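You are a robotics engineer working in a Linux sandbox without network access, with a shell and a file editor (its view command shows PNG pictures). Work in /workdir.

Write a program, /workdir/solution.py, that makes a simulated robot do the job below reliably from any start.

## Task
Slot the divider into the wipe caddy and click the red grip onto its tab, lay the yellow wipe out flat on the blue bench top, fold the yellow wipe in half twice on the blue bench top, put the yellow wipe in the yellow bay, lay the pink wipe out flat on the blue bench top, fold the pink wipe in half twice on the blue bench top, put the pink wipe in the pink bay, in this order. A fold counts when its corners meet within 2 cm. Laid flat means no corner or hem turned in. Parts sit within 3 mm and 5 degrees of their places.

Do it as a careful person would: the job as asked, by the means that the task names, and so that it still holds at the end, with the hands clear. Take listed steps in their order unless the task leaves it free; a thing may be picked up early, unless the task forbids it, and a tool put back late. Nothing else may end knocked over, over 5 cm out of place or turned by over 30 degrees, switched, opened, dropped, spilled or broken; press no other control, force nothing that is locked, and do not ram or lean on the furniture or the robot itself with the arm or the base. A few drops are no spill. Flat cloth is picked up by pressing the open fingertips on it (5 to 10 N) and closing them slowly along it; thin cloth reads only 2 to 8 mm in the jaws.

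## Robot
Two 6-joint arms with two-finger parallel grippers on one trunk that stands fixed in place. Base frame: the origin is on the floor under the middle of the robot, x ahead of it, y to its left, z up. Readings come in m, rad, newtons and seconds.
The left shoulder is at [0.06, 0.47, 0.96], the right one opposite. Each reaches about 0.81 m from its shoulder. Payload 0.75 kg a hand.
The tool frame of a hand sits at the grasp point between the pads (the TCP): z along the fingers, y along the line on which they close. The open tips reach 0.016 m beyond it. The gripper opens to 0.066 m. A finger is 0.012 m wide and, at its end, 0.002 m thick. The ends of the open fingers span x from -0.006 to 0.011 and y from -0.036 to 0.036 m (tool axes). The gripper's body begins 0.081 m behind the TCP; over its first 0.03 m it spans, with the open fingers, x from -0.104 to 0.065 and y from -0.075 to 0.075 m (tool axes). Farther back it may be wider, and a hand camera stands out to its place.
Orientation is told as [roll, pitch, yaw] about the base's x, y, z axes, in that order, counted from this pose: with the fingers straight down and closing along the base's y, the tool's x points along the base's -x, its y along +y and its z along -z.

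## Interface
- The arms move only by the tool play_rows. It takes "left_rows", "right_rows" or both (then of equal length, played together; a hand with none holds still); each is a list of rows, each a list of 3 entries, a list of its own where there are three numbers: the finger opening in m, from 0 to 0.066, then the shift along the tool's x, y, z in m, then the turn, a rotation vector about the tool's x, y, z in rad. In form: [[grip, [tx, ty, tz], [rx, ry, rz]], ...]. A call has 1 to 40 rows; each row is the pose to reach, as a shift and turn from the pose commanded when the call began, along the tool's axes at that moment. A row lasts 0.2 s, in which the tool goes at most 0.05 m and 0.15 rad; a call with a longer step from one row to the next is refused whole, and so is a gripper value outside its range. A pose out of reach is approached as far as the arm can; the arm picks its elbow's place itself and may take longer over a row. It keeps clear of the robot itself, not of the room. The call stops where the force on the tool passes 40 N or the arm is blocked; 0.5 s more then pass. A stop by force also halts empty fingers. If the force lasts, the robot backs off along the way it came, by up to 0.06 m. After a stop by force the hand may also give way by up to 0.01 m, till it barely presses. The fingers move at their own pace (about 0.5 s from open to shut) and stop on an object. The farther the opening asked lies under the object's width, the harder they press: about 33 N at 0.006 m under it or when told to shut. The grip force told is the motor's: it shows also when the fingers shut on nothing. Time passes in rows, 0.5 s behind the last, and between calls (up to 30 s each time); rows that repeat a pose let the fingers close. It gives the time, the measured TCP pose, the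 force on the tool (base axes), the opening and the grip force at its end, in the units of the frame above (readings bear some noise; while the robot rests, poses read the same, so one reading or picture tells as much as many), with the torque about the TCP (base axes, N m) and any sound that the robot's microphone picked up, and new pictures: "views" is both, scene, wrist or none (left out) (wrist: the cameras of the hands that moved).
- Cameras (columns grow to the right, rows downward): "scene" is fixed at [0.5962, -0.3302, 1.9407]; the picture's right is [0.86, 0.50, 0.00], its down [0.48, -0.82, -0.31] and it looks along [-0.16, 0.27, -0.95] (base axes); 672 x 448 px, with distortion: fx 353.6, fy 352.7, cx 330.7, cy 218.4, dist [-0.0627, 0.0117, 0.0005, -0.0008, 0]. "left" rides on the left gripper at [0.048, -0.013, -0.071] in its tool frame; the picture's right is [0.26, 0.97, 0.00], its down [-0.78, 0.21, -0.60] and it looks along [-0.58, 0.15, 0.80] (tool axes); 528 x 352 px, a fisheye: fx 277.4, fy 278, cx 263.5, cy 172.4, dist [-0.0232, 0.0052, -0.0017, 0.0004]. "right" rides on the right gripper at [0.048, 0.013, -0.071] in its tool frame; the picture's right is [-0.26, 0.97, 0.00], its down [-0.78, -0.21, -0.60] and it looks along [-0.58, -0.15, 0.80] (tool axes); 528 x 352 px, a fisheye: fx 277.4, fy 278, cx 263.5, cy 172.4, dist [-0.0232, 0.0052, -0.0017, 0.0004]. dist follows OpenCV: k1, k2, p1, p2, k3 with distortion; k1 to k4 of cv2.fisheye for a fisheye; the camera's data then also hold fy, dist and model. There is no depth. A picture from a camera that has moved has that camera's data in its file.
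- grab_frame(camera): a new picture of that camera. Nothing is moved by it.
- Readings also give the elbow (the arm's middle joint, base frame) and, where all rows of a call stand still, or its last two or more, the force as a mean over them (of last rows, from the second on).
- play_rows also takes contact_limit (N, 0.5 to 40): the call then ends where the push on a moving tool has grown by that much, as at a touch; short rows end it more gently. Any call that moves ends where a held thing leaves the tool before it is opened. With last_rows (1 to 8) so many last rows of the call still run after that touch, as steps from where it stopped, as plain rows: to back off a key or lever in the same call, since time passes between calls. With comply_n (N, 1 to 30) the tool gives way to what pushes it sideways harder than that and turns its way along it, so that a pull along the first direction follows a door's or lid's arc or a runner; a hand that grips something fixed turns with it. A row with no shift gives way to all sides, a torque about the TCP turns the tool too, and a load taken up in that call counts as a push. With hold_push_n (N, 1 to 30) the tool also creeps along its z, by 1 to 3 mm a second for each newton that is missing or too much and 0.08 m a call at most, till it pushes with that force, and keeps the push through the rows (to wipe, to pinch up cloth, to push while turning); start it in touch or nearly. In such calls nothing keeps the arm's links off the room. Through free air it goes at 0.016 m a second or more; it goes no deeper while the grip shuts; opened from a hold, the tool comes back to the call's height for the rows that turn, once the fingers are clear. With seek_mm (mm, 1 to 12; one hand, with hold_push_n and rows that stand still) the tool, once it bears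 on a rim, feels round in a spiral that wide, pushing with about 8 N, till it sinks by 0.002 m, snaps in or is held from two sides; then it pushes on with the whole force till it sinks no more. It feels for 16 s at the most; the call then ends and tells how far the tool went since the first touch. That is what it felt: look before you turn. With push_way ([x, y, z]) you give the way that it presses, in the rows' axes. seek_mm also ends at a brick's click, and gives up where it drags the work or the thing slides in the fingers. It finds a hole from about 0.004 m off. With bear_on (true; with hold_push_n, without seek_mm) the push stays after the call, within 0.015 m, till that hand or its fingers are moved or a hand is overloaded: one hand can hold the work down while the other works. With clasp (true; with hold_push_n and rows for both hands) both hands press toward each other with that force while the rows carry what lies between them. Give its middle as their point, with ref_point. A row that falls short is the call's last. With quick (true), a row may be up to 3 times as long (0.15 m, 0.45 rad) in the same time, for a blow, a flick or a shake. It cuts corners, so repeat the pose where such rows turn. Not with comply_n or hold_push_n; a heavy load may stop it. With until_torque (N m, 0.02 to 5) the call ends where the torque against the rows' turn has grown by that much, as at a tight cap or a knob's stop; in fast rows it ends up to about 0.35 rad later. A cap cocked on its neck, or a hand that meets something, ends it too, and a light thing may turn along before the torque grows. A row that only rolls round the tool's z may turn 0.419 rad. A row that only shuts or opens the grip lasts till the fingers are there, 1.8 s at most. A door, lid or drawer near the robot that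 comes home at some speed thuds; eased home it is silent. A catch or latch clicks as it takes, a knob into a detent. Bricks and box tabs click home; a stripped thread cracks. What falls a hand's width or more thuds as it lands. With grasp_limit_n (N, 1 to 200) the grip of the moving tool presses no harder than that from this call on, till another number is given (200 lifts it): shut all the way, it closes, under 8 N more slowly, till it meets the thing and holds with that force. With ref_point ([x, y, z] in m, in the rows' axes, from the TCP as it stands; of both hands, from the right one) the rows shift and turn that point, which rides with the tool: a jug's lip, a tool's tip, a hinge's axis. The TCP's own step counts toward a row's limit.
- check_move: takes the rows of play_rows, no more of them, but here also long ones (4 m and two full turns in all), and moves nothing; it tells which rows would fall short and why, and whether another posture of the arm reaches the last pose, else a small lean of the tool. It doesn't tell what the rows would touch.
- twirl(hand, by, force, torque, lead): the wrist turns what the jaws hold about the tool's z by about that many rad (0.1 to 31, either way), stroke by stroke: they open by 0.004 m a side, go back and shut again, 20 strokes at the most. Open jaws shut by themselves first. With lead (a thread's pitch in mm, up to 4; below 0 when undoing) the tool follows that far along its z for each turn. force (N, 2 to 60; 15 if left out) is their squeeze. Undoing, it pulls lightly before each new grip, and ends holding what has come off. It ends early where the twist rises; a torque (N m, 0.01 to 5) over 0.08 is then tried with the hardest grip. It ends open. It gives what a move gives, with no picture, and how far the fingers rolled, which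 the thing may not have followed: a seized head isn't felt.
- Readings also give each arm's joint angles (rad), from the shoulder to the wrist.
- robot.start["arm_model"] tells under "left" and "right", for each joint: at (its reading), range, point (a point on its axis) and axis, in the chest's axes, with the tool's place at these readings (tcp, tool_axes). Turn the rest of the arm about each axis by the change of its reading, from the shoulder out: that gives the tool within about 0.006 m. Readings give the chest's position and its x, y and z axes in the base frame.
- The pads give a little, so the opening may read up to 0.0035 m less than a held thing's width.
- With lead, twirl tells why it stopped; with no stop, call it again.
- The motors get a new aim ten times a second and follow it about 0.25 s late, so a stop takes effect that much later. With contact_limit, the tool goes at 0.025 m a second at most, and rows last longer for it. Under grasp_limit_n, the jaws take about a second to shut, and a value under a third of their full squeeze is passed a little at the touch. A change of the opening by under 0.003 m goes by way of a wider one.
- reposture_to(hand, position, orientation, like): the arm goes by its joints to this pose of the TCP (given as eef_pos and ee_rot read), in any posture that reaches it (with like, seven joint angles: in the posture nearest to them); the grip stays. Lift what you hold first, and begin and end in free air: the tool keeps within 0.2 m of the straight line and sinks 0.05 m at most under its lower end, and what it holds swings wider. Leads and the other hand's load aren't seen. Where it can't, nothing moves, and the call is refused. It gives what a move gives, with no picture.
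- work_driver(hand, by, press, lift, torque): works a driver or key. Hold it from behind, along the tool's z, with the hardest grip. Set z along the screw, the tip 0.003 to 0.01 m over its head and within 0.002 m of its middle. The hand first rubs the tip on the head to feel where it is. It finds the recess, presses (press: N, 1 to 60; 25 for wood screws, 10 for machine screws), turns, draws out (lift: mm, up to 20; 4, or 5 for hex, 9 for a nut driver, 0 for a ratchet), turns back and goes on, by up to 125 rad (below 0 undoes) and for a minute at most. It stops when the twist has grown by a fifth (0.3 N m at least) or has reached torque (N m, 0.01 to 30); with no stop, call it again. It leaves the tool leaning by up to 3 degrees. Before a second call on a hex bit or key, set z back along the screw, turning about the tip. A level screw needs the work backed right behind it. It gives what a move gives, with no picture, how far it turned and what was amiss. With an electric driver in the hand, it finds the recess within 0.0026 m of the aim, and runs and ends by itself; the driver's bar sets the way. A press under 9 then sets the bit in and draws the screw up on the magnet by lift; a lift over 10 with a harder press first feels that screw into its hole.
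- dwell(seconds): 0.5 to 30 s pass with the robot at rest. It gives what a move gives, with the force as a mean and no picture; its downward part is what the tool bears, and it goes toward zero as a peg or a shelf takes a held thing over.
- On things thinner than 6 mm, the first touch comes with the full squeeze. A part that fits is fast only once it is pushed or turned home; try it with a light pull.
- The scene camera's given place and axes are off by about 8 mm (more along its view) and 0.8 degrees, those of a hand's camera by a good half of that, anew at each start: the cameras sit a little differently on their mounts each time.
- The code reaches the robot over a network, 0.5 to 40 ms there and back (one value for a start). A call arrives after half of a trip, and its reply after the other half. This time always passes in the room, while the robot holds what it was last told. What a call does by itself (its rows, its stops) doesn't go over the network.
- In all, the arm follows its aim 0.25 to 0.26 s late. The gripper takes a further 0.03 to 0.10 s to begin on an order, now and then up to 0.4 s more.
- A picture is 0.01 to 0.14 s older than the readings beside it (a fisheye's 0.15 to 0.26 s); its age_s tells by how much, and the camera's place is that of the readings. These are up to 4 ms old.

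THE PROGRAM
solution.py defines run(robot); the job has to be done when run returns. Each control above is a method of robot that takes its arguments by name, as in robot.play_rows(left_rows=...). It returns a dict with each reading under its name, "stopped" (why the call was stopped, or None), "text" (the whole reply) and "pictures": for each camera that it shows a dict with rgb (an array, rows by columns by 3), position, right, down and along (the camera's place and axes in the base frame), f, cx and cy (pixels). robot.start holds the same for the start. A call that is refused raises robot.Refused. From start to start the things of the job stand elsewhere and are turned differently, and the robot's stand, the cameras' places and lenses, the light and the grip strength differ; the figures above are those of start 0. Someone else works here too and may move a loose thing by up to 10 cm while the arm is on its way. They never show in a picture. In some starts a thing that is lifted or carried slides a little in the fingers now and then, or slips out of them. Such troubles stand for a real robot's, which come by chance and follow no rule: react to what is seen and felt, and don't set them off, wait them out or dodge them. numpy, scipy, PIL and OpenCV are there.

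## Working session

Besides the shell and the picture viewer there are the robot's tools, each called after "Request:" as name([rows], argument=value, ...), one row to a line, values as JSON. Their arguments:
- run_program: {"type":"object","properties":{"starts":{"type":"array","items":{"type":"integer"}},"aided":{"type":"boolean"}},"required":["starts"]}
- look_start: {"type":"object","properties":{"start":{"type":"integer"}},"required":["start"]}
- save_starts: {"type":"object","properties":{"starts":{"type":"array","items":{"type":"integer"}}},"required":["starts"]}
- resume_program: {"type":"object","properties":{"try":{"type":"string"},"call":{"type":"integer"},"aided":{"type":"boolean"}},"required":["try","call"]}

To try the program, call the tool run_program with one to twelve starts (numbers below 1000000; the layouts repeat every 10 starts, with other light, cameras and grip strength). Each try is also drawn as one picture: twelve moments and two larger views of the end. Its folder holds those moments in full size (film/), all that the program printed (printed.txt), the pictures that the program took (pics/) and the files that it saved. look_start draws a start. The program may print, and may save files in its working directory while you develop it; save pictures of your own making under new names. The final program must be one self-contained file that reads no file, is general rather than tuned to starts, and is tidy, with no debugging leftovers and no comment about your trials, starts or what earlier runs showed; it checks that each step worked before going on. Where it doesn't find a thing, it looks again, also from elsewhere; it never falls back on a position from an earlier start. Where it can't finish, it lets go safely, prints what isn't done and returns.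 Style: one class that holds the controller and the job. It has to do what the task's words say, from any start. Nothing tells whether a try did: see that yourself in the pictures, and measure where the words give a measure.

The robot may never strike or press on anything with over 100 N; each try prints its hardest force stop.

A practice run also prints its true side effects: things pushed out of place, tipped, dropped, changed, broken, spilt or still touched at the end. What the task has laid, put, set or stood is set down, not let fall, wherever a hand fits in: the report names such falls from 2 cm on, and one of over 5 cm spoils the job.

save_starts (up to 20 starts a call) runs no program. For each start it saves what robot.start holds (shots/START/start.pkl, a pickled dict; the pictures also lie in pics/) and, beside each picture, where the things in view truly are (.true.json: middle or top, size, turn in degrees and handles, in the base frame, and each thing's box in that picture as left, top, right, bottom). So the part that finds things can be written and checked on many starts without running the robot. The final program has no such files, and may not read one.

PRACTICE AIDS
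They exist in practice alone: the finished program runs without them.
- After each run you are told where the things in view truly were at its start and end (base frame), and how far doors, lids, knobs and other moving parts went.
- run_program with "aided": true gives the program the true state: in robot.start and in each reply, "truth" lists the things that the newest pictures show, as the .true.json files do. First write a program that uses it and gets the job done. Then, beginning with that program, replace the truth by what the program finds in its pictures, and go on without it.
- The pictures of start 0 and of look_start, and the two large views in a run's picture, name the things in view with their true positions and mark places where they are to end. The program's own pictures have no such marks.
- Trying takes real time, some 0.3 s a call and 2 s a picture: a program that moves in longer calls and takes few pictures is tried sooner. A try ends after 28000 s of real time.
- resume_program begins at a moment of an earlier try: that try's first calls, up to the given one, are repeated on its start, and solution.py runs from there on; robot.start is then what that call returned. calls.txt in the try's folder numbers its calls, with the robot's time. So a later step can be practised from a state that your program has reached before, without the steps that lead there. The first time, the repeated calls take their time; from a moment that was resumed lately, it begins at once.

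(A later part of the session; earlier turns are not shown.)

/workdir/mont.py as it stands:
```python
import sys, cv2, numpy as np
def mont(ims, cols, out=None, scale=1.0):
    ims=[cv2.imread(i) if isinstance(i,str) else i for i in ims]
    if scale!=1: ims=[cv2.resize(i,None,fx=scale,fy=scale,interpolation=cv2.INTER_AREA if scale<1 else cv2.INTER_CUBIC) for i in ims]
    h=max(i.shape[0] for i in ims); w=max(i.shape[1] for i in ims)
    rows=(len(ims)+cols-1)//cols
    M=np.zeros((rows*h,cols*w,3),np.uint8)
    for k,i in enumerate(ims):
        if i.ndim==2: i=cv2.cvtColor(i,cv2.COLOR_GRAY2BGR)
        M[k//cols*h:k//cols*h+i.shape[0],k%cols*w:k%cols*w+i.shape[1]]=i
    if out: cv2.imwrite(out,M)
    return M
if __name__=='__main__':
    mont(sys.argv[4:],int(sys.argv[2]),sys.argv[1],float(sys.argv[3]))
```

View /workdir/v/m.png

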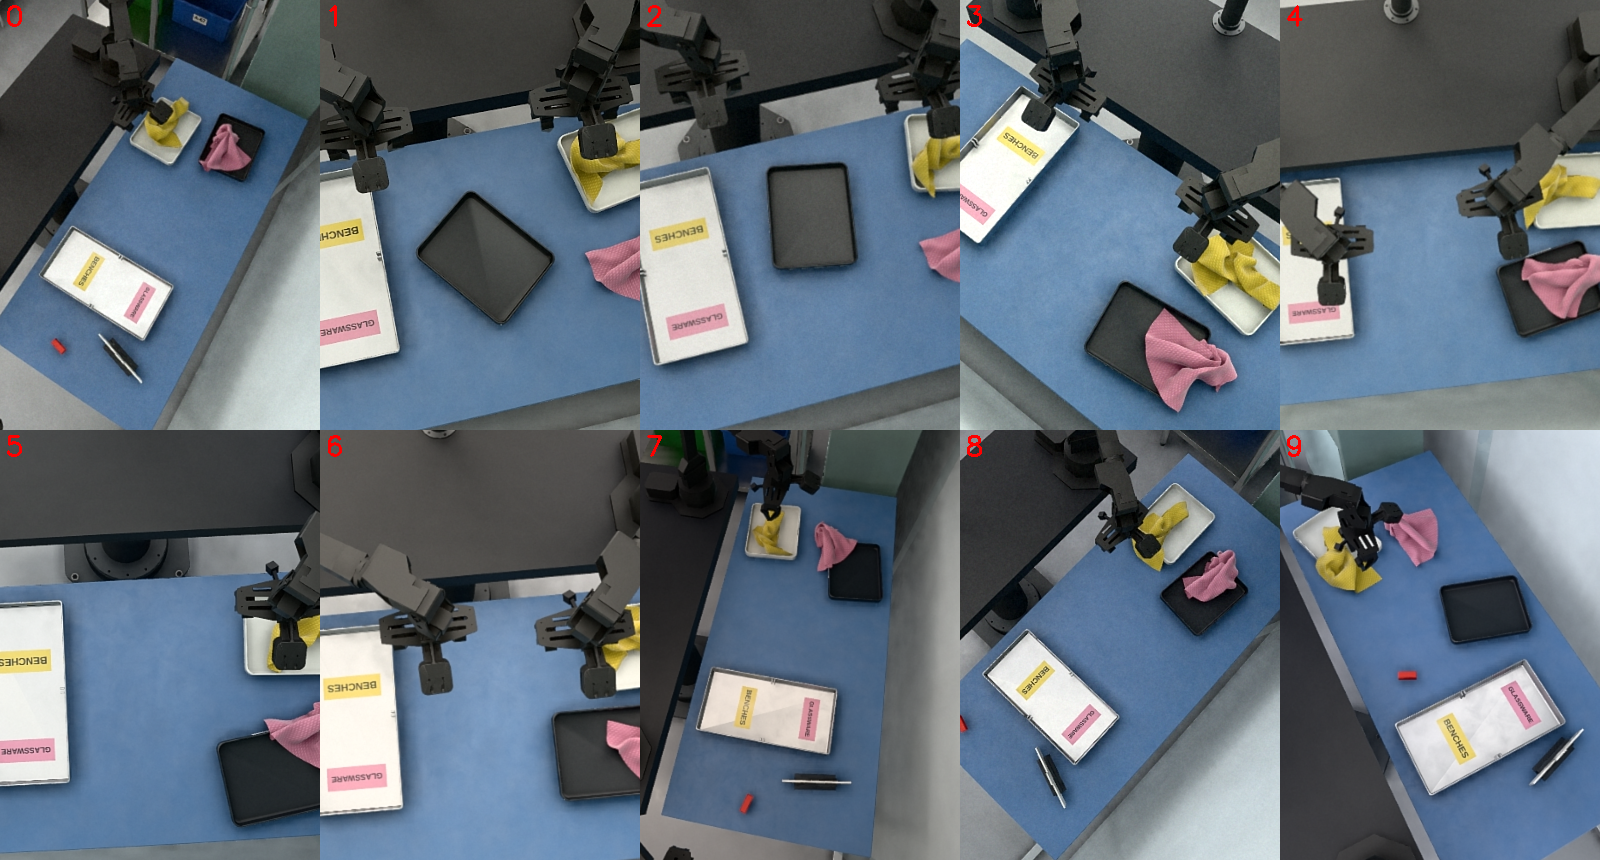

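```bash
cd /workdir; cat runs/*/texts.txt | grep -v "^##\|^time\|^left_\|^right_\|^left joints\|^right joints\|^chest\|^taken" | sed 's/[0-9.-]\+/N/g' | sort | uniq -c | sort -rn | cut -c1-420 | head -20; cat dev/tools.py dev/pvis.py
```

```text
      2 left hand out of reach, approached as far as the arm can: row N (row N: the arm would meet the robot's body; short by N m and N rad)
      1 stopped in row N (left hand): the held thing left the tool; the commanded pose is now the measured one
import sys,pickle,json,glob; sys.path.insert(0,'/workdir'); sys.path.insert(0,'/workdir/dev')
exec(open('/workdir/dev/const.py').read()); exec(open('/workdir/dev/geo.py').read()); exec(open('/workdir/dev/vis.py').read())
from mont import mont
np.set_printoptions(precision=4,suppress=True,linewidth=200)
def poly(im,view,P,col=(0,255,0),s=1,closed=True):
    P=np.array(P,float); n=len(P)
    for i in range(n if closed else n-1):
        q=project(view,np.linspace(P[i],P[(i+1)%n],30))
        cv2.polylines(im,[np.int32(np.clip((q+0.5)*s-0.5,-5000,5000)*16)],False,col,1,cv2.LINE_AA,4)
def dots(im,q,col=(0,0,255),s=1,r=1):
    for p in np.reshape(q,(-1,2)): cv2.circle(im,tuple(np.int32(np.clip((p+0.5)*s-0.5,-5000,5000)*16).tolist()),int(r*16),col,-1,cv2.LINE_AA,4)
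def bgr(pic,s=1):
    pic=getattr(pic,'lens',pic)
    im=cv2.cvtColor(pic['rgb'],cv2.COLOR_RGB2BGR)
    return im if s==1 else cv2.resize(im,None,fx=s,fy=s,interpolation=cv2.INTER_CUBIC)
def load(path):
    p=json.load(open(path[:-4]+'.json')); p['rgb']=cv2.cvtColor(cv2.imread(path),cv2.COLOR_BGR2RGB); p['dist']=np.array(p['dist']); return p
def text(im,t,y=14,col=(0,0,255)): cv2.putText(im,str(t),(4,y),0,0.5,col,1,cv2.LINE_AA)


# ---------------------------------------------------------------- the divider and its grip

def dark_of(view):
    return view.light < 0.5 * np.median(view.light[view.blue] if view.blue.any() else view.light)


def find_divider(view, bench, caddy):
    """The x, y and heading of the divider, a long pale plate in a black rest, or None."""
    z = REST_SEAT + 0.027
    free = map_polygon(outline_of(bench, BENCH_SIZE)) & ~map_polygon(outline_of(caddy, np.add(CADDY_SIZE, 0.012)))
    free &= ~grown(to_map(view, view.yellow | view.pink, z), 5)
    pale, dark = to_map(view, pale_of(view, 90), z) & free, to_map(view, dark_of(view), z) & free
    for rest in blobs(shrunk(grown(dark, 5), 5), 250):
        middle, length, width, yaw = box_of(map_points(np.argwhere(rest)))
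        if abs(length - REST_SIZE[0]) < 0.025 and width < REST_SIZE[1] + 0.02:
            plate = map_points(np.argwhere(pale & map_polygon(rectangle(middle, 0.22, 0.07, yaw)) & grown(rest, 22)))
            along, aside = ((plate - middle) @ rot_z(yaw))[:, :2].T
            if len(plate) > 60 and np.ptp(along) > 0.1:
                return np.r_[(middle + rot_z(yaw) @ [0, np.median(aside), 0])[:2], yaw]
    return None


def find_grip(view, bench, z=BENCH_Z + GRIP_SIZE[2] / 2):
    """The x, y and heading of the red grip, or None."""
    for blob in blobs(to_map(view, view.red, z) & map_polygon(outline_of(bench, BENCH_SIZE)), 80):
        points = map_points(np.argwhere(blob))
        if len(points) < 900:
            return np.r_[points.mean(0)[:2], heading(np.linalg.eigh(np.cov(points[:, :2].T))[1][:, 1])]
    return None


def silhouette(boxes, eye):
    """Points on the outline of some boxes as seen from eye, with the edge's direction and the way out at each."""
    lines = []
    for middle, size in boxes:
        for along, a, b in (np.roll(np.eye(3), k, 0) for k in range(3)):
            for one, other in ((a, b), (a, -b), (-a, b), (-a, -b)):
                centre, length = middle + (one + other) * size / 2, along @ size
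                if ((eye - centre) @ one > 0) != ((eye - centre) @ other > 0):
                    lines += [(centre + t * length * along, along, unit(one + other))
                              for t in np.linspace(-0.4, 0.4, max(3, int(length / 0.005)))]
    return np.moveaxis(np.array(lines), 1, 0)


def fit_part(view, boxes, pose_of, spread, colours):
    """Fits the numbers x, on which a part's pose depends, to its outline. Gives x and the share of it that was seen."""
    x, share = np.zeros(len(spread)), 0.0
    for reach, scale in ((22, 6), (9, 2.5), (4, 1)):
        position, axes = pose_of(x)
        own, own_alongs, own_outs = silhouette(boxes, (view.place - position) @ axes)
        found, pixels = find_edges(view, *colours, position + own @ axes.T, own_alongs @ axes.T, own_outs @ axes.T, reach)
        if len(found) < 6:
            return x, 0.0
        seen = rays(view, pixels)

        def misfit(x):
            position, axes = pose_of(x)
            errors = line_misfit(view, view.place, seen, position + own[found] @ axes.T, own_alongs[found] @ axes.T) / scale
            return np.r_[np.sign(errors) * np.sqrt(np.log1p(errors ** 2)), x / spread]

        result = least_squares(misfit, x, x_scale=spread, max_nfev=12)
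        x, share = result.x, np.sum(np.abs(result.fun[:len(found)]) < 1) / len(own)
    return x, share


def part_colours(view, boxes):
    """What tells a part from its ground: a field that falls at its outline, the pixels in it and those round it."""
    r, g, b = np.moveaxis(view.rgb, 2, 0)
    if boxes is GRIP:
        return r - g, view.red, ~view.red & (view.light > 60)
    return r, pale_of(view, 90), view.blue | dark_of(view)
```

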